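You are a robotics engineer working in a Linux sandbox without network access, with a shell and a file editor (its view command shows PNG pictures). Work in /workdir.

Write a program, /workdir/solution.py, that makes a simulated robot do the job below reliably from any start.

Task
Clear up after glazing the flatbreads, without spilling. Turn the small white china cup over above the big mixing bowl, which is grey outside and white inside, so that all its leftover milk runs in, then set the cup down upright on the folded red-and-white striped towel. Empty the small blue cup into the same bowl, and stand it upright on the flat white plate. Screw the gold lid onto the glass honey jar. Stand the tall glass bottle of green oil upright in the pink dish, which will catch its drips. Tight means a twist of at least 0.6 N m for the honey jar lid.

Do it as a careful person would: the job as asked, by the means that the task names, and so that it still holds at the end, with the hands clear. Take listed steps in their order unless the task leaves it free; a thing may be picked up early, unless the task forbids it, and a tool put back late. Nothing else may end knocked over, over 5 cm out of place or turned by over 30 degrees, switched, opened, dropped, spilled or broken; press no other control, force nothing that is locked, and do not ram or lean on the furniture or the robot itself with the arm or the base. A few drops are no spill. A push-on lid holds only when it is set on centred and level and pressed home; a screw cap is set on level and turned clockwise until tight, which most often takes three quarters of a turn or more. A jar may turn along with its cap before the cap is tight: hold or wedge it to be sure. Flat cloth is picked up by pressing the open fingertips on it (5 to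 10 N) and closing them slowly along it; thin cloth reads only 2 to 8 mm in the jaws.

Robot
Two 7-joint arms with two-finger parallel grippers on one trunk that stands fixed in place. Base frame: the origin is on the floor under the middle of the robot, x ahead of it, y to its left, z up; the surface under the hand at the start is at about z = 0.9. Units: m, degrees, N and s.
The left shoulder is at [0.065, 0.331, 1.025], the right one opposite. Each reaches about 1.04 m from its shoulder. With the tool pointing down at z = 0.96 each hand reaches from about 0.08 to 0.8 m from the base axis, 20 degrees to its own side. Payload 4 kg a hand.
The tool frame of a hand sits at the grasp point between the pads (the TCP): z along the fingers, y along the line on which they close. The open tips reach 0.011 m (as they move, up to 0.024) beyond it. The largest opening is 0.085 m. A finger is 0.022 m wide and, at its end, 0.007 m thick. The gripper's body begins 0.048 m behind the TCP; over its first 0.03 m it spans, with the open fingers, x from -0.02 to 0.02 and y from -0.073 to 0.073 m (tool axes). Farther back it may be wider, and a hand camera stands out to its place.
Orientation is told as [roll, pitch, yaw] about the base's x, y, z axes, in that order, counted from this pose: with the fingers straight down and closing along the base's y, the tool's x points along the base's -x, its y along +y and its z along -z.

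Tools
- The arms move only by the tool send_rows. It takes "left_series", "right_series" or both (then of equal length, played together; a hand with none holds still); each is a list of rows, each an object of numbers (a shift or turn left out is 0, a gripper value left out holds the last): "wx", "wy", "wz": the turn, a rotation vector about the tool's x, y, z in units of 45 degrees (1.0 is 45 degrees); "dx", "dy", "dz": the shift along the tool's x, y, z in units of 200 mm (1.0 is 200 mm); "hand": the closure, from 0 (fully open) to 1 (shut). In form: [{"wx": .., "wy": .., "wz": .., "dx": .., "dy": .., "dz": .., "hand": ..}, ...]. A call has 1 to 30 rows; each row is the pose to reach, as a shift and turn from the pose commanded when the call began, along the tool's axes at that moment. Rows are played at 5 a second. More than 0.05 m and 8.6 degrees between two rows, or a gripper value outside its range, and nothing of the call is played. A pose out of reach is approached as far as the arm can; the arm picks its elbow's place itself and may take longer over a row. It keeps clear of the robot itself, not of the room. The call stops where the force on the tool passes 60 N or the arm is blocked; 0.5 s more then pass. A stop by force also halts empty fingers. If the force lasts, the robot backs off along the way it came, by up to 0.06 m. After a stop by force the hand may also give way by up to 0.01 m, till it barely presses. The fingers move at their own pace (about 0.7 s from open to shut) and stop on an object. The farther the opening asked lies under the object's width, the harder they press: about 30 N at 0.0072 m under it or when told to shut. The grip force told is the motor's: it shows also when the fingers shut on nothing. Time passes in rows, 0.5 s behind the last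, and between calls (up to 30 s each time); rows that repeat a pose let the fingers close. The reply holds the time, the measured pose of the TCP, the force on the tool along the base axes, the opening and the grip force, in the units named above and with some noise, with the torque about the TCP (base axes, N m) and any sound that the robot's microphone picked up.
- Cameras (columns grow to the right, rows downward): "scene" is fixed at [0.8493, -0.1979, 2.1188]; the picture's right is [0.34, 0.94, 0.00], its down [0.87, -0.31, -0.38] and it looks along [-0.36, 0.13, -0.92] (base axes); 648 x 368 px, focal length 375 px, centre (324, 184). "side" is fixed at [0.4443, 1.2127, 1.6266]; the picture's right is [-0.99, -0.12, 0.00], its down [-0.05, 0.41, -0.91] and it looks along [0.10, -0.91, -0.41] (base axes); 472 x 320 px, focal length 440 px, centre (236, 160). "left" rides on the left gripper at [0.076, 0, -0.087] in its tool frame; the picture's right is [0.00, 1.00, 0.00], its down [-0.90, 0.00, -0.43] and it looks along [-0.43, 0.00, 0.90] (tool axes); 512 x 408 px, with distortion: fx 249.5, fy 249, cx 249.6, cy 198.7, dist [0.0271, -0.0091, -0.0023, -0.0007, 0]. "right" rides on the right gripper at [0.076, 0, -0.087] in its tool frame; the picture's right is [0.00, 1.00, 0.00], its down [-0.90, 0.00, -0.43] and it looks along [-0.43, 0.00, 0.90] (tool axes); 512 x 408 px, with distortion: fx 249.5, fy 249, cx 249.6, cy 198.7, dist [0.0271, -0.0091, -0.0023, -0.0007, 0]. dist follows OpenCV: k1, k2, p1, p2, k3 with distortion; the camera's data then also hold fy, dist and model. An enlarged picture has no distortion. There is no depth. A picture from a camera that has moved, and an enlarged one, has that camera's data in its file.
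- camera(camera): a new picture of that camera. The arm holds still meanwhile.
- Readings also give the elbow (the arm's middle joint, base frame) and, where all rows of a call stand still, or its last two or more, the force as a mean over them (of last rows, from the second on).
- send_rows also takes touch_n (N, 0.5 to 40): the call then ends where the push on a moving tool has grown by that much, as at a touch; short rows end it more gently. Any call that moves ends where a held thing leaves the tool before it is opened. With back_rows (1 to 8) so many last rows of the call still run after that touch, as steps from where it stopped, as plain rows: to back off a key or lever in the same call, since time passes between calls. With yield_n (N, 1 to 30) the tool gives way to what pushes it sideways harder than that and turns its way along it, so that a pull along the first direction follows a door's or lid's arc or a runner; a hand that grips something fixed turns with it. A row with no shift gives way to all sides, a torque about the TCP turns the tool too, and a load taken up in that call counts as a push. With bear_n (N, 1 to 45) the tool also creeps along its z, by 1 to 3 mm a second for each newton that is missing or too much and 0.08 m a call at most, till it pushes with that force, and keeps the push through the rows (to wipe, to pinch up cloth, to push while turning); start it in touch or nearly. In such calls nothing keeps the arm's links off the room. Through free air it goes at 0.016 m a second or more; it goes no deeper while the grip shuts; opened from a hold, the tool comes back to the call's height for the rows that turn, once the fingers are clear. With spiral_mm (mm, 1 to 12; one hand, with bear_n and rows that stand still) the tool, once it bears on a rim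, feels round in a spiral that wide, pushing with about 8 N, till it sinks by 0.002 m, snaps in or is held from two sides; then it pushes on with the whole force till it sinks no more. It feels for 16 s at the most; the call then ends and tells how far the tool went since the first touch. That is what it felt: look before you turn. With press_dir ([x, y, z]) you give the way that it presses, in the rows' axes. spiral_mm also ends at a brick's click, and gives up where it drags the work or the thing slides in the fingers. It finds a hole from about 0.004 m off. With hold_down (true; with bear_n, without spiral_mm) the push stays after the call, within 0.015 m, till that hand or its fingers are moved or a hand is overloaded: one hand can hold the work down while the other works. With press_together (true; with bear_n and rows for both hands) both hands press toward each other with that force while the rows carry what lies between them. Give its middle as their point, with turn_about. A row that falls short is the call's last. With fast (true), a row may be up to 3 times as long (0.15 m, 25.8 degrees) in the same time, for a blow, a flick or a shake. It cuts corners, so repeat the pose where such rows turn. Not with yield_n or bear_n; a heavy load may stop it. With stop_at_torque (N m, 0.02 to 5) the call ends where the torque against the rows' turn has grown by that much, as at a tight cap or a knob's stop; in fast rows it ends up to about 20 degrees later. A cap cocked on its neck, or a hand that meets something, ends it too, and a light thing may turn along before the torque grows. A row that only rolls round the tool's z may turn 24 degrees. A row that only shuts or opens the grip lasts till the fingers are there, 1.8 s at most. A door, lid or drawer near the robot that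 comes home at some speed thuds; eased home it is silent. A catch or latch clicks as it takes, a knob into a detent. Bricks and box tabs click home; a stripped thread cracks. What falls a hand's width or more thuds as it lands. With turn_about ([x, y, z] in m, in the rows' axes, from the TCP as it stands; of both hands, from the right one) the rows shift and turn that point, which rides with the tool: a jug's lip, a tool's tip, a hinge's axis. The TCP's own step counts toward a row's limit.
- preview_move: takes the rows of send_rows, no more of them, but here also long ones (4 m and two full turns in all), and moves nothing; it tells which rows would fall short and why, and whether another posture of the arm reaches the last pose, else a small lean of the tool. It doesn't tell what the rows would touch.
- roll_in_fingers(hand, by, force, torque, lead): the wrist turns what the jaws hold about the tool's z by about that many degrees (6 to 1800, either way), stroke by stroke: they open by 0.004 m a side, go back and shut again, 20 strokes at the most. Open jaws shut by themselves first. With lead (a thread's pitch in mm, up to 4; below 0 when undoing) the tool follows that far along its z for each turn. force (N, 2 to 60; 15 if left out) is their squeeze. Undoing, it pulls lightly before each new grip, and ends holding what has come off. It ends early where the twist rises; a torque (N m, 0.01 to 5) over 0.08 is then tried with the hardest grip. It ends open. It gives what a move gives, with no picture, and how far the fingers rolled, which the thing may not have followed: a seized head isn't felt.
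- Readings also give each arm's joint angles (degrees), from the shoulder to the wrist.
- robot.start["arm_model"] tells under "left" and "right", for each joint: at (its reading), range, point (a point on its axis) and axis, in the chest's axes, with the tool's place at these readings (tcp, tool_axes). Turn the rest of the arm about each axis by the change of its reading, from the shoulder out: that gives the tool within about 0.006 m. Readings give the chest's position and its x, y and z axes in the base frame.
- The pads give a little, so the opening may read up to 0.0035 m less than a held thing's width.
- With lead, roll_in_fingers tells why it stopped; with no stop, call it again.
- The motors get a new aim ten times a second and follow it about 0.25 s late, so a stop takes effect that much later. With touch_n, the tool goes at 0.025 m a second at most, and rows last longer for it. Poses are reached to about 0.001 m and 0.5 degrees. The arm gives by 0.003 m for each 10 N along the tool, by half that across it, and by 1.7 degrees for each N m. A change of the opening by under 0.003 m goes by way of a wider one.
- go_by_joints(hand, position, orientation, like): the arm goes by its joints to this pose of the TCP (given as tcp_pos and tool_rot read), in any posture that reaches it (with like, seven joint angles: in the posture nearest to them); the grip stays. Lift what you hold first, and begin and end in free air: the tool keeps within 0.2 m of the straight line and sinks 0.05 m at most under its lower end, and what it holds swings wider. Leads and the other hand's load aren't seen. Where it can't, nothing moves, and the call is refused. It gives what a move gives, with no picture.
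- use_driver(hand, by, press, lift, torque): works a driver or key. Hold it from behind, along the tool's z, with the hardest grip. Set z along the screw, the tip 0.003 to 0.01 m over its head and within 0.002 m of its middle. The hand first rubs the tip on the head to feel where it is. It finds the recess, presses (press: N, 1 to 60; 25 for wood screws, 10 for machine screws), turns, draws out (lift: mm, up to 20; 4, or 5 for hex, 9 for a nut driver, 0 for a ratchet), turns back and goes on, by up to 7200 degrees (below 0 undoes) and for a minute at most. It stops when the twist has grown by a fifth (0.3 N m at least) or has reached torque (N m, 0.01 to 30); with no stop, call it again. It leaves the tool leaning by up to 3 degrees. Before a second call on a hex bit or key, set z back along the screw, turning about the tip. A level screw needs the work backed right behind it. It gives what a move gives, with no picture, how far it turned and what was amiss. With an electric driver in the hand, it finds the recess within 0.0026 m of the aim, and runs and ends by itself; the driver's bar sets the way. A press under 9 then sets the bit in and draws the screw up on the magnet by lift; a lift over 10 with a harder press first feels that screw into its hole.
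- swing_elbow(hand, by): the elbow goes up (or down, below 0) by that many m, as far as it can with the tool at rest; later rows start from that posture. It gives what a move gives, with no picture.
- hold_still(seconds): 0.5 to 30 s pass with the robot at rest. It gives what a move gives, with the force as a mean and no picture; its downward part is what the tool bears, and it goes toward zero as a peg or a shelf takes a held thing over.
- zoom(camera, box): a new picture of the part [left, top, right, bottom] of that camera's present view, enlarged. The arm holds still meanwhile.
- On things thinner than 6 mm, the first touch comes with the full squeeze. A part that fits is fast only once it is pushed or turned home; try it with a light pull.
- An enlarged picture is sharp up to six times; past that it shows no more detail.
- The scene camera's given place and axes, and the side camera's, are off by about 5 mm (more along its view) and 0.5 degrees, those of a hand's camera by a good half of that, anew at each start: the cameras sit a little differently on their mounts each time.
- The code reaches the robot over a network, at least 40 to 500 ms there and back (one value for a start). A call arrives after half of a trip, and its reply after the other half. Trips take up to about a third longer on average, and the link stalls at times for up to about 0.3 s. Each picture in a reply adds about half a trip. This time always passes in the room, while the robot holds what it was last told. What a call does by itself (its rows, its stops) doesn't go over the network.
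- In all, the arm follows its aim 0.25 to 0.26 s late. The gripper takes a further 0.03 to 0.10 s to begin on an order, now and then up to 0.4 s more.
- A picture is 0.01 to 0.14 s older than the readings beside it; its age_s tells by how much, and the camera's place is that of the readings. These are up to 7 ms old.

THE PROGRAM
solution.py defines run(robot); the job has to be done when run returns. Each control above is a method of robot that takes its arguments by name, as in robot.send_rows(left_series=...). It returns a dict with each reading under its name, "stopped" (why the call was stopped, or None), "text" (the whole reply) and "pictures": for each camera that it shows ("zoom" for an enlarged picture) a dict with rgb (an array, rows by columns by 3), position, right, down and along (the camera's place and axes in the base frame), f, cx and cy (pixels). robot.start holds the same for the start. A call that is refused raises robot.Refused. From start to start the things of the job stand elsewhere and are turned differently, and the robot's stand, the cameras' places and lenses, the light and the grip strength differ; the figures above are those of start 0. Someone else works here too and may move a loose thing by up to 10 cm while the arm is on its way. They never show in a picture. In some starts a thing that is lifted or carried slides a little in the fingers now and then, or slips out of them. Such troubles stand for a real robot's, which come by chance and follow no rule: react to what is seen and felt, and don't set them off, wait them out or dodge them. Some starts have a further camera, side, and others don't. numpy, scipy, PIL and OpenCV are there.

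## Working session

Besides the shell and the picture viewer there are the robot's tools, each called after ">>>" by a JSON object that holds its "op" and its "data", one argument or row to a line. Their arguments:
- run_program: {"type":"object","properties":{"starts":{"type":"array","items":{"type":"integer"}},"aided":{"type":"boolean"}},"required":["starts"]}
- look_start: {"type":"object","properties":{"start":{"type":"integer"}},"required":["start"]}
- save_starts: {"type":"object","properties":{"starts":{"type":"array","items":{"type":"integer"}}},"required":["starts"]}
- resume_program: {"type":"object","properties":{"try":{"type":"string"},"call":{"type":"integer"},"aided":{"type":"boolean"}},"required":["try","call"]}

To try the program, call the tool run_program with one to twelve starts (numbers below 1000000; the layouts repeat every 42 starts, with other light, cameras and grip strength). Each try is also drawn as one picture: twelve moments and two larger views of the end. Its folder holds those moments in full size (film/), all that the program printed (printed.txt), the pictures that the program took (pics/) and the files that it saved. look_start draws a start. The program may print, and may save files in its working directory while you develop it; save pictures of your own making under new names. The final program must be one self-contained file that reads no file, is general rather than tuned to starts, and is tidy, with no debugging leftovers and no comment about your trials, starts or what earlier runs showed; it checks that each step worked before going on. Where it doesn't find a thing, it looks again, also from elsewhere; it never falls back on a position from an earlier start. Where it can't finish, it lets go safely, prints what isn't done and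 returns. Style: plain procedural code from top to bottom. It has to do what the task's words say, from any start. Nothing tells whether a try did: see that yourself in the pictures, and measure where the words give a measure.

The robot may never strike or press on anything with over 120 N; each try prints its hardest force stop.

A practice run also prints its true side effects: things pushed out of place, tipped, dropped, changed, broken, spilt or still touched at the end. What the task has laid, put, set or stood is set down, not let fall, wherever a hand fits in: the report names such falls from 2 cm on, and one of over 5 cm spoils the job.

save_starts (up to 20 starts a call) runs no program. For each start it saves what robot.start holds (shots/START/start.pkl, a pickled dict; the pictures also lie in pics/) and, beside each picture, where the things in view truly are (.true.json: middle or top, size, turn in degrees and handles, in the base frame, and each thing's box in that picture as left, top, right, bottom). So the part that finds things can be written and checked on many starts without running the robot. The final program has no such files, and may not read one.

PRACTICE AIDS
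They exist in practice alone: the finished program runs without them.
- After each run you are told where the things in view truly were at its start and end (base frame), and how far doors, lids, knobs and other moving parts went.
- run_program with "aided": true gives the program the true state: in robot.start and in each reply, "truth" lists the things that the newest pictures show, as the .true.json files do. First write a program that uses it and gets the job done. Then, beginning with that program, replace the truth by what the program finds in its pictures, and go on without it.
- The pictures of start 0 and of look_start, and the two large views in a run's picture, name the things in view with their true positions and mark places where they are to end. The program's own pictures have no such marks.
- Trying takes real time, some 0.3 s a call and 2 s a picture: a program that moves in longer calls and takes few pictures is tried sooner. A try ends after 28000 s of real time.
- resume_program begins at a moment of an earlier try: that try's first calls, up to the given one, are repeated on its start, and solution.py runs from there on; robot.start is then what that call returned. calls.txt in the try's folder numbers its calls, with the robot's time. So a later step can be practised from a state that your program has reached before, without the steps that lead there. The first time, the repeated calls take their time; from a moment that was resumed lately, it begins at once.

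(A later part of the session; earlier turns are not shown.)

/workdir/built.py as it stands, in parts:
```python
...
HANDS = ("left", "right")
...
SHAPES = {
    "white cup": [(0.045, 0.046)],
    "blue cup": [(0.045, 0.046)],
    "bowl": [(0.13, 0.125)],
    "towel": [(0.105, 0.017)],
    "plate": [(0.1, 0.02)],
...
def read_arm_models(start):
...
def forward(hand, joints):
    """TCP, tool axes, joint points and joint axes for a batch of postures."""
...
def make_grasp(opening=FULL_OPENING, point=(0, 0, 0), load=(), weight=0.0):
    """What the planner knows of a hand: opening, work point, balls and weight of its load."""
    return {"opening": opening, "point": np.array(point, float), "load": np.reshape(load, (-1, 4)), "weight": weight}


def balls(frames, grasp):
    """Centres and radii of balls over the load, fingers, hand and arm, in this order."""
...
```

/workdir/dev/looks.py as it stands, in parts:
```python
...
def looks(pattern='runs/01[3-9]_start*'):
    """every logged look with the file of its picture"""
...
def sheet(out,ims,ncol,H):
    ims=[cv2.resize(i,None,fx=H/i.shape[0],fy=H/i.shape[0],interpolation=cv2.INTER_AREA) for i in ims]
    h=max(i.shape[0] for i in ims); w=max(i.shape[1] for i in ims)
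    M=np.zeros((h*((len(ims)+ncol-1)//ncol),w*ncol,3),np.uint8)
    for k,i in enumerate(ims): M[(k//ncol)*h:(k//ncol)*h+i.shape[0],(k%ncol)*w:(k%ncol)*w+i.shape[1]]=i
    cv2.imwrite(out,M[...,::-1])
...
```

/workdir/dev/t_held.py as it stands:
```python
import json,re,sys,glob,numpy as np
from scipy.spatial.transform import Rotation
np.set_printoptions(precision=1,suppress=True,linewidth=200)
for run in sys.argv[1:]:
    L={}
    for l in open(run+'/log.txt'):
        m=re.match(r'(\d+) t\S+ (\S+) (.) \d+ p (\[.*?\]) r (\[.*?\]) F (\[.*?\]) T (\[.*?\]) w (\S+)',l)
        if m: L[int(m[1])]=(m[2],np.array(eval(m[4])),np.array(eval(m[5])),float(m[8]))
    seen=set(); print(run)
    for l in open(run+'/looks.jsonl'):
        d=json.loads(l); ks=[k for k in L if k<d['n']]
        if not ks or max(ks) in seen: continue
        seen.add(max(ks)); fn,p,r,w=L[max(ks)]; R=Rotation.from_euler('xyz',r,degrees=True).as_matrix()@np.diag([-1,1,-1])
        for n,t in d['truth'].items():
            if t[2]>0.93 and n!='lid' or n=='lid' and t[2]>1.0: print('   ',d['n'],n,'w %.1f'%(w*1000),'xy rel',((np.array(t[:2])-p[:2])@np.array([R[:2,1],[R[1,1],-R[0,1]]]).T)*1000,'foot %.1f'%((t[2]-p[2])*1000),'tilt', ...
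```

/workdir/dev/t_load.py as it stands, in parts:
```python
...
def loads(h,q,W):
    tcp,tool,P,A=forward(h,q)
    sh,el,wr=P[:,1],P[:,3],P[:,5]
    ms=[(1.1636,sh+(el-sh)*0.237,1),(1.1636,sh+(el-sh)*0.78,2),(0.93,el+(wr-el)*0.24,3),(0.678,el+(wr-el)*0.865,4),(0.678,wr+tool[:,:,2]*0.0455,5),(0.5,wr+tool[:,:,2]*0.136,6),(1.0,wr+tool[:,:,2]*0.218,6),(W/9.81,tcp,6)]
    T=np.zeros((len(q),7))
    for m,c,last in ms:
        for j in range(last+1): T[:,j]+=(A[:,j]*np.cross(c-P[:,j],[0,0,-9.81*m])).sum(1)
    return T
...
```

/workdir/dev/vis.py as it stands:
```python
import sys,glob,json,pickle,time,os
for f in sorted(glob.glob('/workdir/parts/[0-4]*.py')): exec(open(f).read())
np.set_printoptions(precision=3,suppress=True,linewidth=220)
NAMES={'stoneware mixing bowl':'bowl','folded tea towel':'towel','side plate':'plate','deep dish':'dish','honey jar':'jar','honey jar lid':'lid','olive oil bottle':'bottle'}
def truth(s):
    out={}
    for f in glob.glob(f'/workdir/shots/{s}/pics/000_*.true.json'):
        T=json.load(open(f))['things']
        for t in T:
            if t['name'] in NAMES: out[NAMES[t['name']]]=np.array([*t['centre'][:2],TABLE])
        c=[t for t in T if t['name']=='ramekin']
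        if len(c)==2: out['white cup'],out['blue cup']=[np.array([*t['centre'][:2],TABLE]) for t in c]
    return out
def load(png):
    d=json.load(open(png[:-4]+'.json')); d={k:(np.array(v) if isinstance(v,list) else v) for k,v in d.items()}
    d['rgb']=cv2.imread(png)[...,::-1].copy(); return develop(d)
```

```bash
cd /workdir; short(){ sed -E 's/ T \[[^]]*\]//; s/0\.([0-9]{3})[0-9]/.\1/g' | cut -c1-200; }; sed -n '119,127p;141,149p' runs/022_start157/log.txt | short; echo; sed -n '119,124p;150,158p;170,181p' runs/022_start160/log.txt | short; sed -n 152p runs/022_start160/log.txt | cut -c200-700; for s in 014_start94 022_start146; do grep -B2 -m1 '!!!!' runs/$s/log.txt | short; grep -m1 -A8 '!!!!' runs/$s/log.txt | grep MOVED; done
```

```text
122 t218.9 grip/set_fingers r 1 p [.601, -.290, 1.0093] r [0.0, -0.7, -144.9] F [-0.2, 0.2, -0.4] w .058 q [-23, 48, -65, 64, 42, 91, 3] 
123 t221.9 close_jar/screw r 12 p [.602, -.291, 1.0081] r [0.0, -0.4, 125.1] F [-0.8, -1.7, 9.6] w .058 q [-16, 40, -42, 65, 25, 84, -76] 
124 t226.9 travel/go_to_posture l 0 p [.446, .554, 1.5461] r [8.4, 72.2, -112.8] F [-0.1, 0.1, 0.3] w .084 q [24, -2, 16, 54, 62, 83, -49] 
125 t229.8 go_to_posture/go_to_posture l 0 p [.670, .147, 1.3588] r [-15.9, 85.3, -163.1] F [0.9, 0.2, -0.9] w .084 q [48, 26, 5, 68, 84, 76, -91] 
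126 t232.8 go_to_posture/go_to_posture l 0 p [.504, -.270, 1.0027] r [0.3, 80.3, 168.4] F [0.0, -0.5, -0.6] w .084 q [69, 54, -11, 82, 108, 70, -134] 
== ENTER jar left cost 21 [  0.505  -0.271   1.003 -12.     80.      0.   ] [0. 0. 0.]
127 t233.6 hold_jar/set_fingers l 1 p [.505, -0.27, 1.0031] r [0.2, 80.3, 168.3] F [-0.3, 0.3, 0.3] w .084 q [69, 54, -11, 82, 108, 70, -134] 
128 t239.9 close_jar/hold_jar l 25 p [.595, -.290, .948] r [0.2, 80.3, 168.3] F [-0.2, 0.1, 0.5] w .084 q [63, 64, -8, 69, 112, 62, -133] 
129 t241.7 grip/set_fingers l 1 p [.595, -.289, .948] r [-1.1, 79.9, 167.1] F [-1.6, 1.5, 0.4] w .069 q [63, 64, -8, 69, 112, 62, -132] 
143 t256.1 release/set_fingers l 1 p [.595, -.290, .948] r [-0.9, 79.8, 166.4] F [-0.5, -0.3, -0.1] w .084 q [63, 63, -8, 70, 113, 62, -133] 
144 t258.1 attempt/close_jar l 7 p [.501, -.269, 1.0038] r [-1.0, 79.8, 166.2] F [0.4, -0.1, -0.7] w .084 q [69, 53, -11, 83, 108, 69, -134] 
145 t261.4 travel/go_to_posture l 0 p [.733, .159, 1.4132] r [53.2, 67.5, -105.6] F [0.2, 1.0, 0.3] w .084 q [20, 26, -29, 52, 81, 68, -86] 
146 t264.4 go_to_posture/go_to_posture l 0 p [0.46, .596, 1.3517] r [-10.4, 45.3, -125.4] F [0.5, 0.1, 0.0] w .084 q [-22, 5, -13, 62, 40, 86, -43] 
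147 t267.5 go_to_posture/go_to_posture l 0 p [.166, .555, 1.3082] r [0.0, 17.8, -114.8] F [-0.4, 0.0, -0.3] w .084 q [-62, -15, 2, 72, 1, 105, -1] 
148 t268.7 release/set_fingers r 1 p [.603, -.291, 1.008] r [0.0, -0.2, 101.4] F [-0.3, 0.0, -0.7] w .085 q [-13, 38, -35, 65, 21, 82, -97] 
149 t270.3 attempt/close_jar r 5 p [.602, -.291, 1.0881] r [0.0, -0.2, 101.4] F [0.4, -0.3, -0.1] w .085 q [-11, 37, -36, 52, 20, 96, -95] 
150 t275.9 travel/go_to_posture r 0 p [.167, -.556, 1.3082] r [0.0, 17.9, 114.8] F [-0.8, -0.4, 0.5] w .085 q [-62, -15, 1, 72, 1, 105, -1] 
   MOVED bowl [0.573, -0.027, 0.962] -> [0.603, 0.02, 0.962] tilt 0

122 t217.4 screw/regrip_lid r 1 p [.511, -0.413, 1.0092] r [-0.2, -0.3, 145.2] F [1.1, 0.4, -0.1] w .080 q [-156, -33, -118, 84, -30, 81, 5] 
123 t219.1 grip/set_fingers r 1 p [.512, -.413, 1.0089] r [-0.2, -0.4, 145.2] F [-0.6, 0.4, -0.1] w .058 q [-156, -33, -118, 84, -30, 81, 5] 
124 t222.1 close_jar/screw r 12 p [.512, -.414, 1.0079] r [-0.4, -0.3, 55.4] F [-0.4, -0.5, 11.0] w .058 q [-150, -46, -94, 84, -46, 91, -71] 
125 t225.3 bring_jar_near/carry_jar r 12 p [.473, -.381, 1.0165] r [0.5, -0.3, 54.8] F [0.3, 0.4, -5.3] w .058 q [-141, -43, -89, 91, -43, 91, -72] 
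126 t226.7 carry_jar/lower r 8 p [.473, -.382, 1.0084] r [0.5, -0.3, 54.9] F [0.0, 0.8, -5.9] w .058 q [-141, -44, -89, 92, -44, 90, -72] {'stopped': "stopped in row 4 (right hand): the force on the t
!!!! Trying to screw the lid onto the honey jar: no clear way to the jar.
149 t277.9 travel/go_to_posture l 0 p [.591, .438, 1.7623] r [173.6, 56.5, 8.1] F [-0.1, 0.0, 0.3] w .085 q [-14, 1, -6, 61, -50, -9, 50] 
150 t280.6 go_to_posture/go_to_posture l 0 p [.737, -0.008, 1.3733] r [117.6, 72.8, -69.8] F [-0.2, 0.0, 0.1] w .085 q [29, 26, -17, 79, -56, -44, 46] 
REFUSED go_by_joints {'hand': 'left', 'position': [.3480524071410733, -.3035284372141126, 1.0029999999999997], 'orientation': [2.4172215579122726e-13, 79.99999999999999, 152.00000000000023], 'like': [
151 t282.8 travel/go_to_posture l 0 p [.639, .094, 1.5095] r [105.9, 57.3, -59.0] F [0.4, 0.3, 0.3] w .085 q [43, 18, -9, 66, -81, -68, 62] 
152 t286.0 travel/go_to_posture l 0 p [.348, -.303, 1.0035] r [-0.3, 80.0, 151.7] F [-0.7, -0.1, -0.1] w .085 q [72, 50, -26, 97, -62, -80, 41] 
== ENTER jar left cost 36 [  0.349  -0.304   1.003 -28.     80.      0.   ] [0. 0. 0.]
153 t287.6 hold_jar/set_fingers l 1 p [.348, -.303, 1.0034] r [-0.4, 80.0, 151.7] F [0.3, 0.6, -0.1] w .085 q [72, 50, -26, 97, -62, -80, 41] 
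154 t293.1 close_jar/hold_jar l 25 p [0.432, -.347, .947] r [-0.4, 80.0, 151.6] F [-0.6, 0.1, -0.2] w .085 q [67, 60, -22, 85, -54, -72, 41] 
155 t294.8 grip/set_fingers l 1 p [.431, -0.348, .948] r [-0.6, 80.0, 151.4] F [-0.3, 0.3, 0.0] w .067 q [67, 60, -22, 85, -54, -72, 42] 
167 t306.6 release/set_fingers l 1 p [.431, -.348, .947] r [0.9, 80.1, 151.8] F [0.4, -0.6, -0.2] w .085 q [66, 60, -22, 86, -53, -71, 40] 
168 t308.6 attempt/close_jar l 7 p [0.349, -.301, 1.0032] r [1.0, 80.1, 151.9] F [-1.2, 0.1, 0.6] w .085 q [72, 50, -25, 98, -61, -79, 39] 
169 t312.4 go_to_posture/go_to_posture l 0 p [.661, -.034, 1.5501] r [143.6, 60.1, -60.6] F [0.2, 0.0, 0.2] w .085 q [25, 17, -19, 74, -36, -33, 27] 
170 t315.4 go_to_posture/go_to_posture l 0 p [.357, 0.323, 1.8929] r [-169.6, 47.2, 18.0] F [-0.4, 0.0, -0.7] w .085 q [-19, -16, -10, 51, -10, 13, 13] 
171 t318.5 go_to_posture/go_to_posture l 0 p [.408, .549, 1.5691] r [-16.5, 74.7, -164.0] F [0.0, 0.6, 0.2] w .085 q [-41, -16, -4, 62, -5, 59, 7] 
172 t321.6 go_to_posture/go_to_posture l 0 p [.167, 0.556, 1.3082] r [0.1, 18.2, -115.1] F [-0.2, -0.1, -0.3] w .085 q [-60, -15, 2, 72, 1, 105, -2] 
173 t324.8 close_jar/carry_jar r 13 p [.512, -.413, 1.0235] r [0.2, 0.0, -161.0] F [0.2, 0.4, -5.3] w .058 q [-31, 25, -31, 82, 13, 76, 18] 
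174 t326.6 carry_jar/lower r 8 p [0.513, -.413, 1.0083] r [0.1, 0.0, -161.1] F [-0.7, -0.8, -4.7] w .058 q [-31, 26, -31, 84, 14, 74, 18] {'stopped': "stopped in row 6 (right hand): the force on the t
175 t327.8 release/set_fingers r 1 p [0.513, -.413, 1.0084] r [0.1, 0.0, -161.1] F [0.3, 0.6, 0.1] w .085 q [-31, 26, -31, 84, 14, 74, 18] 
176 t329.3 attempt/close_jar r 5 p [.512, -.413, 1.0884] r [0.2, 0.0, -161.1] F [-0.4, -0.3, -0.9] w .085 q [-30, 23, -31, 73, 12, 87, 20] 
177 t332.0 travel/go_to_posture r 0 p [.166, -.556, 1.3077] r [0.2, 17.9, 114.9] F [0.1, -0.4, 0.0] w .085 q [-65, -15, 0, 72, 0, 105, 0] 
   MOVED bowl [0.578, -0.213, 0.962] -> [0.662, -0.117, 0.962] tilt 0
e': [72.08861177778137, 50.31226687852974, -25.005969430354607, 96.71071514024352, -62.18082136017661, -79.14688509728177, 40.58526270758559]} go_by_joints was refused: it found no way there; nothing moved
33 t44.5 grip/set_fingers r 1 p [.380, .208, .944] r [-0.7, 39.8, -120.1] F [0.0, 0.5, 3.0] w .009 q [20, 45, -63, 103, 88, 37, -69] 
34 t47.0 attempt/clear_cup r 14 p [.379, .209, .982] r [-0.1, 40.3, -119.9] F [-0.9, 0.4, 0.1] w .000 q [19, 42, -66, 101, 80, 39, -62] {'stopped': 'stopped in row 9 (right hand): the held thing left 
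!!!! Trying to empty the white cup into the bowl and stand it on the towel: the right hand fell short (stopped in row 9 (right hand): the held thing left the tool; the commanded pose is now the measur
   MOVED white cup [0.351, 0.24, 0.923] -> [0.347, 0.233, 0.923] tilt 0
67 t114.4 grip/set_fingers r 1 p [.618, .095, .944] r [-0.4, 39.8, -150.4] F [0.1, -0.4, 1.6] w .009 q [18, 43, -39, 88, 71, 32, -64] 
68 t117.1 clear_cup/carry_cup r 14 p [.616, .096, 1.0038] r [0.1, 40.2, -150.0] F [-1.9, 1.2, 1.2] w 0.0 q [15, 40, -44, 84, 63, 39, -55] {'stopped': 'stopped in row 10 (right hand): the held thing le
!!!! Trying to empty the blue cup into the bowl and stand it on the plate: the right hand fell short (stopped in row 10 (right hand): the held thing left the tool; the commanded pose is now the measur
```

```bash
cd /workdir; cat > dev/t_swing.py <<'EOF'
import sys,re,glob,json,pickle
exec(open('/workdir/built.py').read())
np.set_printoptions(precision=3,suppress=True,linewidth=200)
R=[]
for run in sys.argv[1:]:
    s=int(run.split('start')[1]); read_arm_models(pickle.load(open(f'shots/{s%42}/start.pkl','rb')))
    Ls=[json.loads(l) for l in open(run+'/looks.jsonl')]; q={}; t0=0
    for l in open(run+'/log.txt'):
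        m=re.match(r'(\d+) t(\S+) (\S+) (.) \d+ p (\[.*?\]) r .* q (\[.*?\])',l)
        if not m: continue
        h=HANDS[m[4]=='r']; new=np.radians(eval(m[6])); n=int(m[1])
        if 'go_to_posture' in m[3] and h in q and n>8:
            T=[d for d in Ls if d['n']<n] or Ls; T=T[-1]['truth']
            path=np.linspace(q[h],new,80); c,r=balls(forward(h,path),make_grasp()); best=(9,)
            for k,t in T.items():
                if k=='lid': continue
                for rad,top in SHAPES[k]:
                    g=np.hypot(np.maximum(np.hypot(c[...,0]-t[0],c[...,1]-t[1])-rad,0),np.maximum(c[...,2]-t[2]-top,0))-r
                    ends=min(g[0].min(),g[-1].min()); i,j=np.unravel_index(g.argmin(),g.shape)
                    if g.min()<ends-0.005 and g.min()<best[0]: best=(round(g.min(),3),k,'u%.2f'%(i/79),'ball%d'%j,'ends%.3f'%ends)
            span=np.degrees(np.abs(new-q[h]).max())
            R.append((*best,s,n,m[4],'span%d'%span,'dt%.1f'%(float(m[2])-t0)))
        q[h]=new; t0=float(m[2])
print(len(R))
for r in sorted(R,key=lambda r:r[0])[:22]: print(*r)
print([r for r in R if r[-5:-3] in((157,126),(157,145),(160,152),(160,169))])
EOF
python3 dev/t_swing.py runs/014_start* runs/022_start*; python3 dev/t_held.py runs/014_start* runs/022_start* | grep -E "cup|runs" | awk '/runs/{printf "\n%s:",substr($0,15);next}{printf " %s%d/%d",substr($2,1,1),$(NF-2),$NF}'
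```

```text
657
-0.028 white cup u0.35 ball7 ends-0.020 152 55 r span56 dt3.4
-0.014 bottle u0.06 ball0 ends-0.003 117 234 l span37 dt2.8
-0.014 bottle u0.10 ball0 ends-0.001 124 213 l span37 dt3.3
-0.014 bottle u0.04 ball0 ends-0.008 145 192 l span37 dt2.9
-0.004 bottle u0.10 ball0 ends0.040 146 185 l span57 dt3.6
-0.004 bottle u0.63 ball20 ends0.086 155 124 l span64 dt4.1
-0.004 bottle u0.10 ball0 ends0.010 155 190 l span37 dt2.9
-0.004 bottle u0.09 ball0 ends0.015 5063 208 l span35 dt2.9
0.004 bottle u0.52 ball12 ends0.071 92 176 l span58 dt3.9
0.008 bowl u0.20 ball0 ends0.096 111 86 r span65 dt4.7
0.009 bowl u0.15 ball8 ends0.059 106 147 l span35 dt3.5
0.009 bowl u0.41 ball0 ends0.092 141 28 r span40 dt3.0
0.01 bottle u0.34 ball14 ends0.066 117 178 l span38 dt2.7
0.011 bottle u0.91 ball3 ends0.044 111 189 r span61 dt3.7
0.012 white cup u0.08 ball3 ends0.025 152 56 r span64 dt3.6
0.013 bowl u0.75 ball0 ends0.123 147 98 r span43 dt3.1
0.014 bowl u0.89 ball5 ends0.038 117 122 l span36 dt2.6
0.015 bowl u0.77 ball0 ends0.146 155 62 r span41 dt2.7
0.016 bottle u0.08 ball0 ends0.023 152 185 l span37 dt2.7
0.016 bowl u0.08 ball0 ends0.037 5063 105 r span35 dt3.1
0.017 bowl u0.86 ball3 ends0.078 154 144 l span43 dt3.7
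0.019 bowl u0.08 ball0 ends0.038 114 87 r span39 dt3.7
[(np.float64(0.025), 'bowl', 'u0.87', 'ball4', 'ends0.061', 157, 126, 'l', 'span43', 'dt3.0'), (np.float64(0.023), 'bowl', 'u0.13', 'ball4', 'ends0.062', 157, 145, 'l', 'span48', 'dt3.3'), (np.float64(0.03), 'bowl', 'u0.89', 'ball3', 'ends0.070', 160, 152, 'l', 'span32', 'dt3.2'), (np.float64(0.026), 'bowl', 'u0.13', 'ball3', 'ends0.068', 160, 169, 'l', 'span47', 'dt3.8')]

101: w-46/2 w-46/2 w-46/2 w-47/2 b-47/3 b-47/3 b-47/3
106: w-52/6 w-51/6 w-53/8 b-45/2 b-45/2 b-45/2
111: w-47/2 w-47/2 w-47/2 w-47/2 w-47/3 b-47/3 b-48/3 b-48/3
114: w-55/7 w-55/7 w-55/7 w-55/7 b-52/5 b-55/7 b-56/7
117: w-46/2 w-47/2 w-47/2 b-47/3 b-47/3 b-47/3
124: w-48/3 w-48/3 w-48/3 b-47/3 b-47/3 b-47/3
84: w-49/3 w-49/3 w-49/3 w-48/3 w-49/3 b-49/5 b-50/5 b-49/5
87: w-48/3 w-47/3 w-65/23 b-48/3 b-48/3 b-48/3
89: w-46/2 w-46/2 w-45/2 w-46/2 b-46/2 b-46/2 b-46/2
92: w-46/2 w-46/2 w-50/5 b-49/4 b-48/4 b-49/4
94: w-50/5 w-51/4 w-56/9 b-52/3 b-51/3 b-51/3
96: w-46/2 w-46/2 w-49/4 b-52/5 b-56/10 b-55/10
141: w-45/2 w-50/6 w-54/9 b-48/3 b-48/3 b-50/6
145: w-46/2 w-45/2 w-45/2 b-46/2 b-46/2 b-47/2
146: w-47/3 w-48/4 w-47/4 b-48/3 b-47/2 b-48/3
147: w-48/3 w-50/5 w-50/5 b-48/3 b-49/3 b-48/3
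152: w-45/2 w-46/2 w-46/2 b-46/2 b-45/2 b-45/2
154: w-46/2 w-47/2 w-46/2 b-47/3 b-48/3 b-48/3
155: w-82/9 w-82/9 w-83/9 b-45/2 b-45/2 b-49/6
157: w-47/2 w-47/2 w-47/2 b-47/3 b-47/3 b-51/6
160: w-48/3 w-49/3 w-52/6 b-49/4 b-49/4 b-55/9
5023: w-48/2 w-47/2 w-47/2 b-47/3 b-48/3 b-48/3
5040: w-48/3 w-49/3 w-48/3 b-46/2 b-46/2 b-46/2
5063: w-47/2 w-46/2 w-49/4 b-45/2 b-45/2 b-50/5
```

```bash
cd /workdir; short(){ sed -E 's/ T \[[^]]*\]//; s/0\.([0-9]{3})[0-9]/.\1/g' | cut -c1-190; }; sed -n '27,52p' runs/022_start155/log.txt | short; python3 dev/t_held.py runs/022_start155 | head -4; cat runs/022_start155/milk.jsonl | cut -c1-330 | head -2
```

```text
== ENTER white cup right cost 355 [ 0.282  0.134  1.016 60.    40.     0.   ] [0.005 0.039 0.   ]
   look spot white cup right 28 err [-5.   1.4] score 0.81 off 18
29 t40.0 clear_cup/carry_cup r 4 p [.284, .192, .979] r [0.3, 39.9, -119.9] F [-0.2, 0.0, -0.2] w .034 q [32, 29, -54, 111, 79, 32, -78] 
30 t42.3 clear_cup/carry_cup r 8 p [.283, .191, .942] r [0.3, 40.0, -119.9] F [-0.9, 0.2, -0.6] w .034 q [35, 32, -50, 114, 91, 31, -90] 
31 t43.6 grip/set_fingers r 1 p [.283, .190, .943] r [0.7, 40.0, -119.7] F [1.0, -1.1, 0.4] w .009 q [36, 32, -50, 114, 91, 31, -90] 
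32 t47.2 clear_cup/carry_cup r 14 p [.284, 0.191, 1.1076] r [-0.1, 40.0, -120.1] F [-0.2, 0.2, -2.3] w .004 q [19, 24, -72, 96, 53, 47, -50] 
33 t52.7 carry_cup/carry r 23 p [.516, -.163, 1.1074] r [-0.2, 40.2, 167.9] F [0.1, 0.3, -1.8] w .004 q [-8, 10, -53, 102, 50, 56, -78] 
   look spot bowl sceneZ 34 err [-13.5  10.9] score 0.80 off 31
35 t55.3 carry_cup/carry r 7 p [.639, -.193, 1.1077] r [-0.3, 39.9, -172.0] F [-0.6, 0.3, -2.1] w .004 q [-26, 22, -58, 92, 45, 43, -41] 
   look spot bowl sceneZ 36 err [-13.   12.5] score 0.74 off 31
37 t58.3 ways/advance r 0 p [.638, -.193, 1.1077] r [-0.2, 39.9, -172.0] F [-0.3, 0.0, -1.8] w .004 q [-26, 22, -58, 92, 45, 43, -41] 
39 t62.6 clear_cup/carry_cup r 16 p [.656, -.221, 1.135] r [-71.0, 0.0, 123.2] F [-0.3, 0.5, -1.6] w .004 q [-59, 38, -78, 112, 20, -6, -70] 
40 t66.3 clear_cup/carry_cup r 15 p [.666, -.263, 1.1677] r [-125.0, -75.5, 157.0] F [0.4, 0.0, -1.3] w .004 q [-62, 77, -96, 119, 8, -26, -98] 
41 t69.0 clear_cup/carry_cup r 0 p [.666, -.263, 1.1678] r [-124.6, -75.4, 156.5] F [0.3, 0.2, -2.1] w .004 q [-62, 77, -96, 119, 8, -26, -98] 
42 t74.5 clear_cup/carry_cup r 23 p [.624, -.200, 1.1073] r [-0.3, 39.9, -147.0] F [0.4, -1.0, -1.7] w .004 q [-46, 41, -90, 92, 50, 50, -15] 
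43 t77.1 ways/advance r 0 p [.623, -.201, 1.1072] r [-0.3, 39.9, -147.1] F [0.3, -0.6, -1.9] w .004 q [-47, 41, -90, 92, 50, 50, -15] 
45 t81.8 carry_cup/carry r 18 p [.291, -.201, 1.1067] r [-0.2, 40.0, -93.4] F [-0.1, 0.6, -1.9] w .004 q [-68, 61, -135, 116, 29, 72, 18] 
   look spot towel sceneZ 46 err [-11.3   8.2] score 1.06 off 29
47 t85.6 clear_cup/carry_cup r 14 p [.302, -.086, .995] r [0.0, 39.9, -72.9] F [-1.1, -0.3, -0.4] w .004 q [-40, 66, -112, 120, 43, 58, 25] 
48 t87.3 carry_cup/lower r 16 p [0.303, -.086, .985] r [0.1, 40.0, -72.8] F [-0.4, -1.1, 1.1] w .004 q [-40, 67, -110, 121, 44, 57, 25] {'stopped': "stopped in row 5 (right hand): the force 
49 t88.6 release/set_fingers r 1 p [.302, -.085, .985] r [0.1, 40.0, -72.8] F [0.5, 0.1, 0.0] w .033 q [-40, 67, -110, 121, 44, 57, 25] 
50 t90.5 clear_cup/carry_cup r 6 p [.326, -.162, 1.0488] r [0.2, 40.0, -72.8] F [0.7, 0.4, 0.0] w .033 q [-50, 69, -121, 111, 35, 74, 34] 
51 t91.8 carry_cup/set_fingers r 1 p [.326, -.162, 1.0488] r [0.1, 40.0, -72.8] F [0.2, -0.4, 0.3] w .084 q [-50, 69, -121, 111, 35, 74, 34] 
52 t96.1 travel/go_to_posture r 0 p [.433, -.058, 1.2257] r [-52.6, 11.4, -158.1] F [-0.2, 0.4, 0.0] w .084 q [-32, 25, -58, 76, -32, 82, 8] 
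53 t99.8 travel/go_to_posture r 0 p [.166, -.556, 1.3083] r [-0.1, 18.0, 115.0] F [0.8, 0.3, -0.1] w .084 q [-63, -15, 1, 72, 0, 105, -1] 
   MOVED white cup [0.33, -0.196, 1.055] -> [0.341, -0.068, 0.94] tilt 0
runs/022_start155
    34 white cup w 4.6 xy rel [38.3 -6.7] foot -82.4 tilt 9
    36 white cup w 4.6 xy rel [37.4 -5.6] foot -82.7 tilt 9
    46 white cup w 4.6 xy rel [37.9 -7.9] foot -83.7 tilt 9
{"n": 38, "before": true, "what": "with the white cup (pour)", "way": [0.6481706391478269, -0.23147430676681033, 1.11, 8.0, 40.0, 0.0], "F": [-0.3, 0.0, -1.8], "mean": {"right_mean force": [-0.08, 0.1, -2.57]}}
{"n": 44, "before": false, "what": "with the white cup (near target)", "way": [0.6481706391478269, -0.23147430676681036, 1.11, 33.0, 40.0, 0.0], "F": [0.3, -0.6, -1.9], "mean": {"right_mean force": [0.06, -0.07, -1.83]}}
```

```bash
cd /workdir; python3 - <<'EOF'
exec(open('/workdir/dev/looks.py').read())
ims=[]
for s in (155,5023,141):
    run=f'runs/022_start{s}'
    calls=[l.split() for l in open(run+'/calls.txt')]
    pics=[f for f in sorted(glob.glob(run+'/pics/*.png')) if not os.path.basename(f).startswith('000')]
    files=dict(zip([int(c[0]) for c in calls if c[3] in('camera','zoom')],pics))
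    for l in list(open(run+'/milk.jsonl'))[:2]:
        ims.append(load(files[json.loads(l)['n']])['rgb'])
sheet('v/a.png',ims[0::2]+ims[1::2],3,380)
EOF
```

```text
(no output)
```

View /workdir/v/a.png

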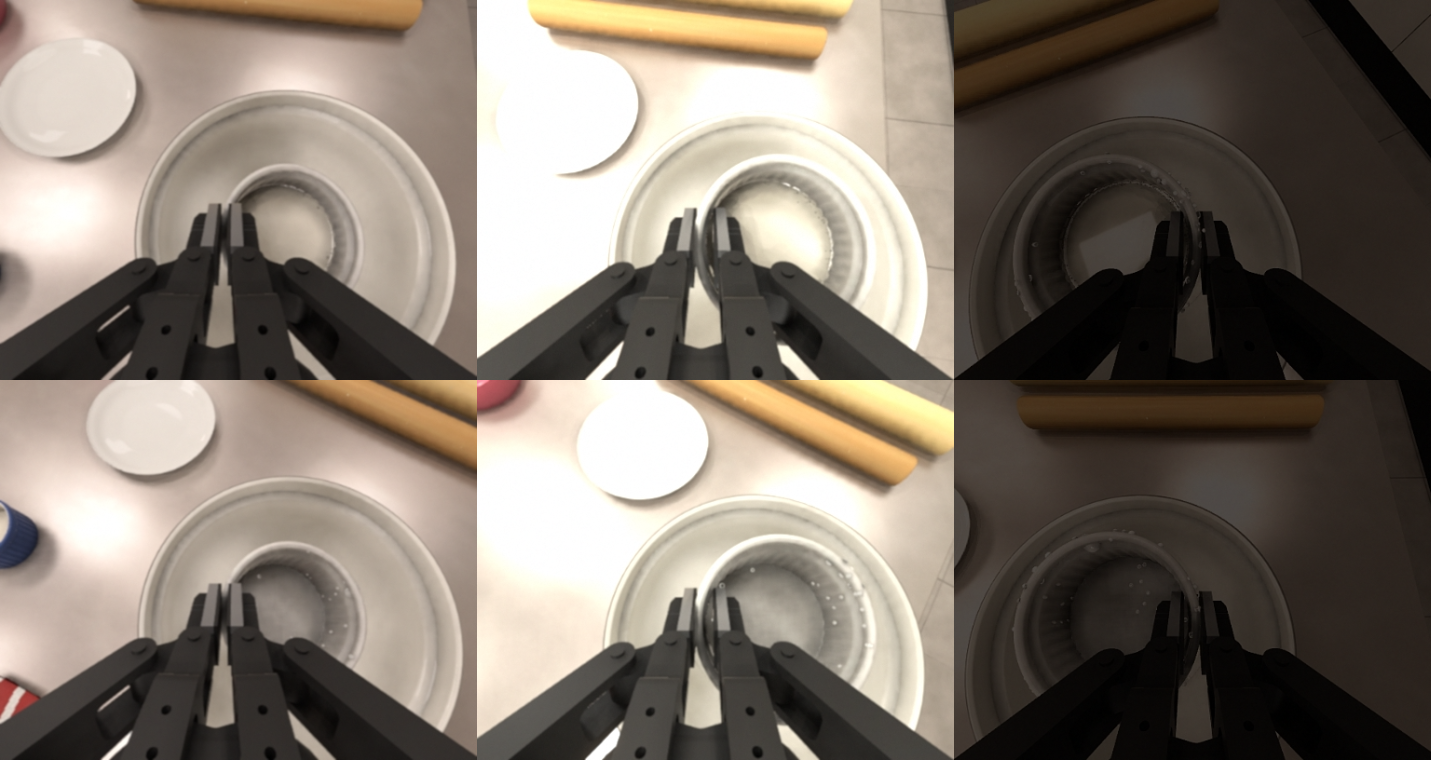

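```bash
cd /workdir; ls; wc -l parts/*; cat build.sh; cat parts/00_head.py parts/10_kin.py
```

```text
build.sh
built.py
dev
log.pkl
parts
parts_v1
parts_v2
pics
runs
shots
solution.py
start0
v
   48 parts/00_head.py
   85 parts/10_kin.py
  204 parts/20_plan.py
  209 parts/30_move.py
  207 parts/40_vision.py
  207 parts/45_find.py
  695 parts/50_job.py
 1655 total
#!/bin/bash
cd /workdir; cat parts/00* parts/10* parts/20* parts/30* parts/40* parts/45* parts/50* > built.py
case "$1" in truth|log) (cat built.py; sed "s/AIDMODE/$1/" dev/aid.py) > solution.py;; plain) cp built.py solution.py;; esac
"""Clear up after glazing: empty two cups, close the honey jar, stand the oil bottle in its dish.

A "way" is (x, y, z, azimuth, lean, roll): the place of a work point that rides with the tool,
the direction in which the fingers lean away from straight down, how far they lean, and the
roll about them. With no roll the hand's camera is on the upper side.
"""
import cv2
import numpy as np
from scipy.optimize import least_squares
from scipy.spatial.transform import Rotation

HANDS = ("left", "right")
TABLE = 0.9
UP = np.array([0.0, 0.0, 1.0])
KEEP = np.nan
TOOL_DOWN = np.diag([-1.0, 1.0, -1.0])
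FULL_OPENING = 0.085
TABLE_MIDDLE = np.array([0.65, -0.1, TABLE])
MAP_CELL, MAP_CELLS = 0.005, 200

# Outline of each thing as stacked upright cylinders: (radius, height).
SHAPES = {
    "white cup": [(0.045, 0.046)],
    "blue cup": [(0.045, 0.046)],
    "bowl": [(0.13, 0.125)],
    "towel": [(0.105, 0.017)],
    "plate": [(0.1, 0.02)],
    "dish": [(0.074, 0.041)],
    "jar": [(0.035, 0.1)],
    "lid": [(0.03, 0.014)],
    "bottle": [(0.056, 0.23), (0.042, 0.3), (0.028, 0.4)],
}
# Things that may stand one on the other.
PAIRS = [("white cup", "towel"), ("blue cup", "plate"), ("lid", "jar"), ("bottle", "dish")]
SEAT = {"towel": 0.017, "plate": 0.006, "dish": 0.005}   # height at which things stand on these

state = {}    # the robot, its newest readings, its arm models and where each hand was sent
places = {}   # thing -> (x, y, z) of the middle of its foot


class Trouble(Exception):
    """A step did not come off."""


class Refusal(Trouble):
    """The robot would not make a move, and nothing moved."""


# ---------------------------------------------------------------- kinematics

def attitude(angles):
    """Tool axes for (azimuth, lean, roll); takes one triple or many."""
    angles = np.asarray(angles, float) * [1, -1, 1] + [0, 180, 180]
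    return Rotation.from_euler("ZYZ", angles, degrees=True).as_matrix()


def tool_pose(way, point):
    """TCP and tool axes that put the work point, given in tool axes, on the way."""
    axes = attitude(way[..., 3:])
    return way[..., :3] - axes @ point, axes


def heading(azimuth):
    angle = np.radians(azimuth)
    return np.stack([np.cos(angle), np.sin(angle), np.zeros_like(angle)], axis=-1)


def azimuth_of(vector):
    return np.degrees(np.arctan2(vector[1], vector[0]))


def level_distance(a, b):
    return float(np.linalg.norm(np.subtract(a[:2], b[:2])))


def shoulder_of(hand):
    return state["arms"][hand]["points"][1]


def read_arm_models(start):
    chest, origin = np.array(start["chest axes"]).T, np.array(start["chest position"])
    state["arms"] = {}
    for hand, model in start["arm_model"].items():
        axes = np.array(model["axis"]) @ chest.T
        axes /= np.linalg.norm(axes, axis=1, keepdims=True)
        state["arms"][hand] = {
            "at": np.radians(model["at"]),
            "range": np.radians(model["range"]),
            "points": np.array(model["point"]) @ chest.T + origin,
            "axes": axes,
            "skews": [np.cross(np.eye(3), axis) for axis in axes],
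            "tcp": chest @ model["tcp"] + origin,
            "tool": Rotation.from_matrix(chest @ np.array(model["tool_axes"]).T).as_matrix(),
        }


def forward(hand, joints):
    """TCP, tool axes, joint points and joint axes for a batch of postures."""
    arm = state["arms"][hand]
    count = len(joints)
    turn, shift = np.broadcast_to(np.eye(3), (count, 3, 3)), np.zeros((count, 3))
    points, axes = np.empty((count, 7, 3)), np.empty((count, 7, 3))
    for j, skew in enumerate(arm["skews"]):
        points[:, j] = turn @ arm["points"][j] + shift
        axes[:, j] = turn @ arm["axes"][j]
        angle = (joints[:, j] - arm["at"][j])[:, None, None]
        turn = turn @ (np.eye(3) + np.sin(angle) * skew + (1 - np.cos(angle)) * (skew @ skew))
        shift = points[:, j] - turn @ arm["points"][j]
    return turn @ arm["tcp"] + shift, turn @ arm["tool"], points, axes


def inverse(hand, joints, tcp, tool, rounds):
    """Least joint motion toward the poses, as the arm itself moves; also gives the last miss."""
    for _ in range(rounds):
        at, axes_now, points, axes = forward(hand, joints)
        twist = 0.5 * np.cross(axes_now, tool, axis=-2).sum(-1)
        miss = np.concatenate([tcp - at, 0.3 * twist], axis=1)
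        columns = np.concatenate([np.cross(axes, at[:, None] - points), 0.3 * axes], axis=2)
        normal = columns.transpose(0, 2, 1) @ columns + 1e-4 * np.eye(6)
        step = (columns @ np.linalg.solve(normal, miss[..., None]))[..., 0]
        joints = joints + step / np.maximum(1, np.abs(step).max(1, keepdims=True) / 0.5)
    return joints, np.linalg.norm(miss, axis=1)


def postures(hand, tcp, tool, tries):
    """Several postures for each pose, and the index of the pose that each belongs to."""
    index = np.repeat(np.arange(len(tcp)), tries)
    low, high = [-70, -10, -80, 50, -110, -90, -150], [70, 60, 80, 130, 110, 100, 150]
    joints = np.radians(state["random"].uniform(low, high, (len(index), 7)))
    joints, miss = inverse(hand, joints, tcp[index], tool[index], 18)
    return (joints[miss < 1e-3] + np.pi) % (2 * np.pi) - np.pi, index[miss < 1e-3]
```

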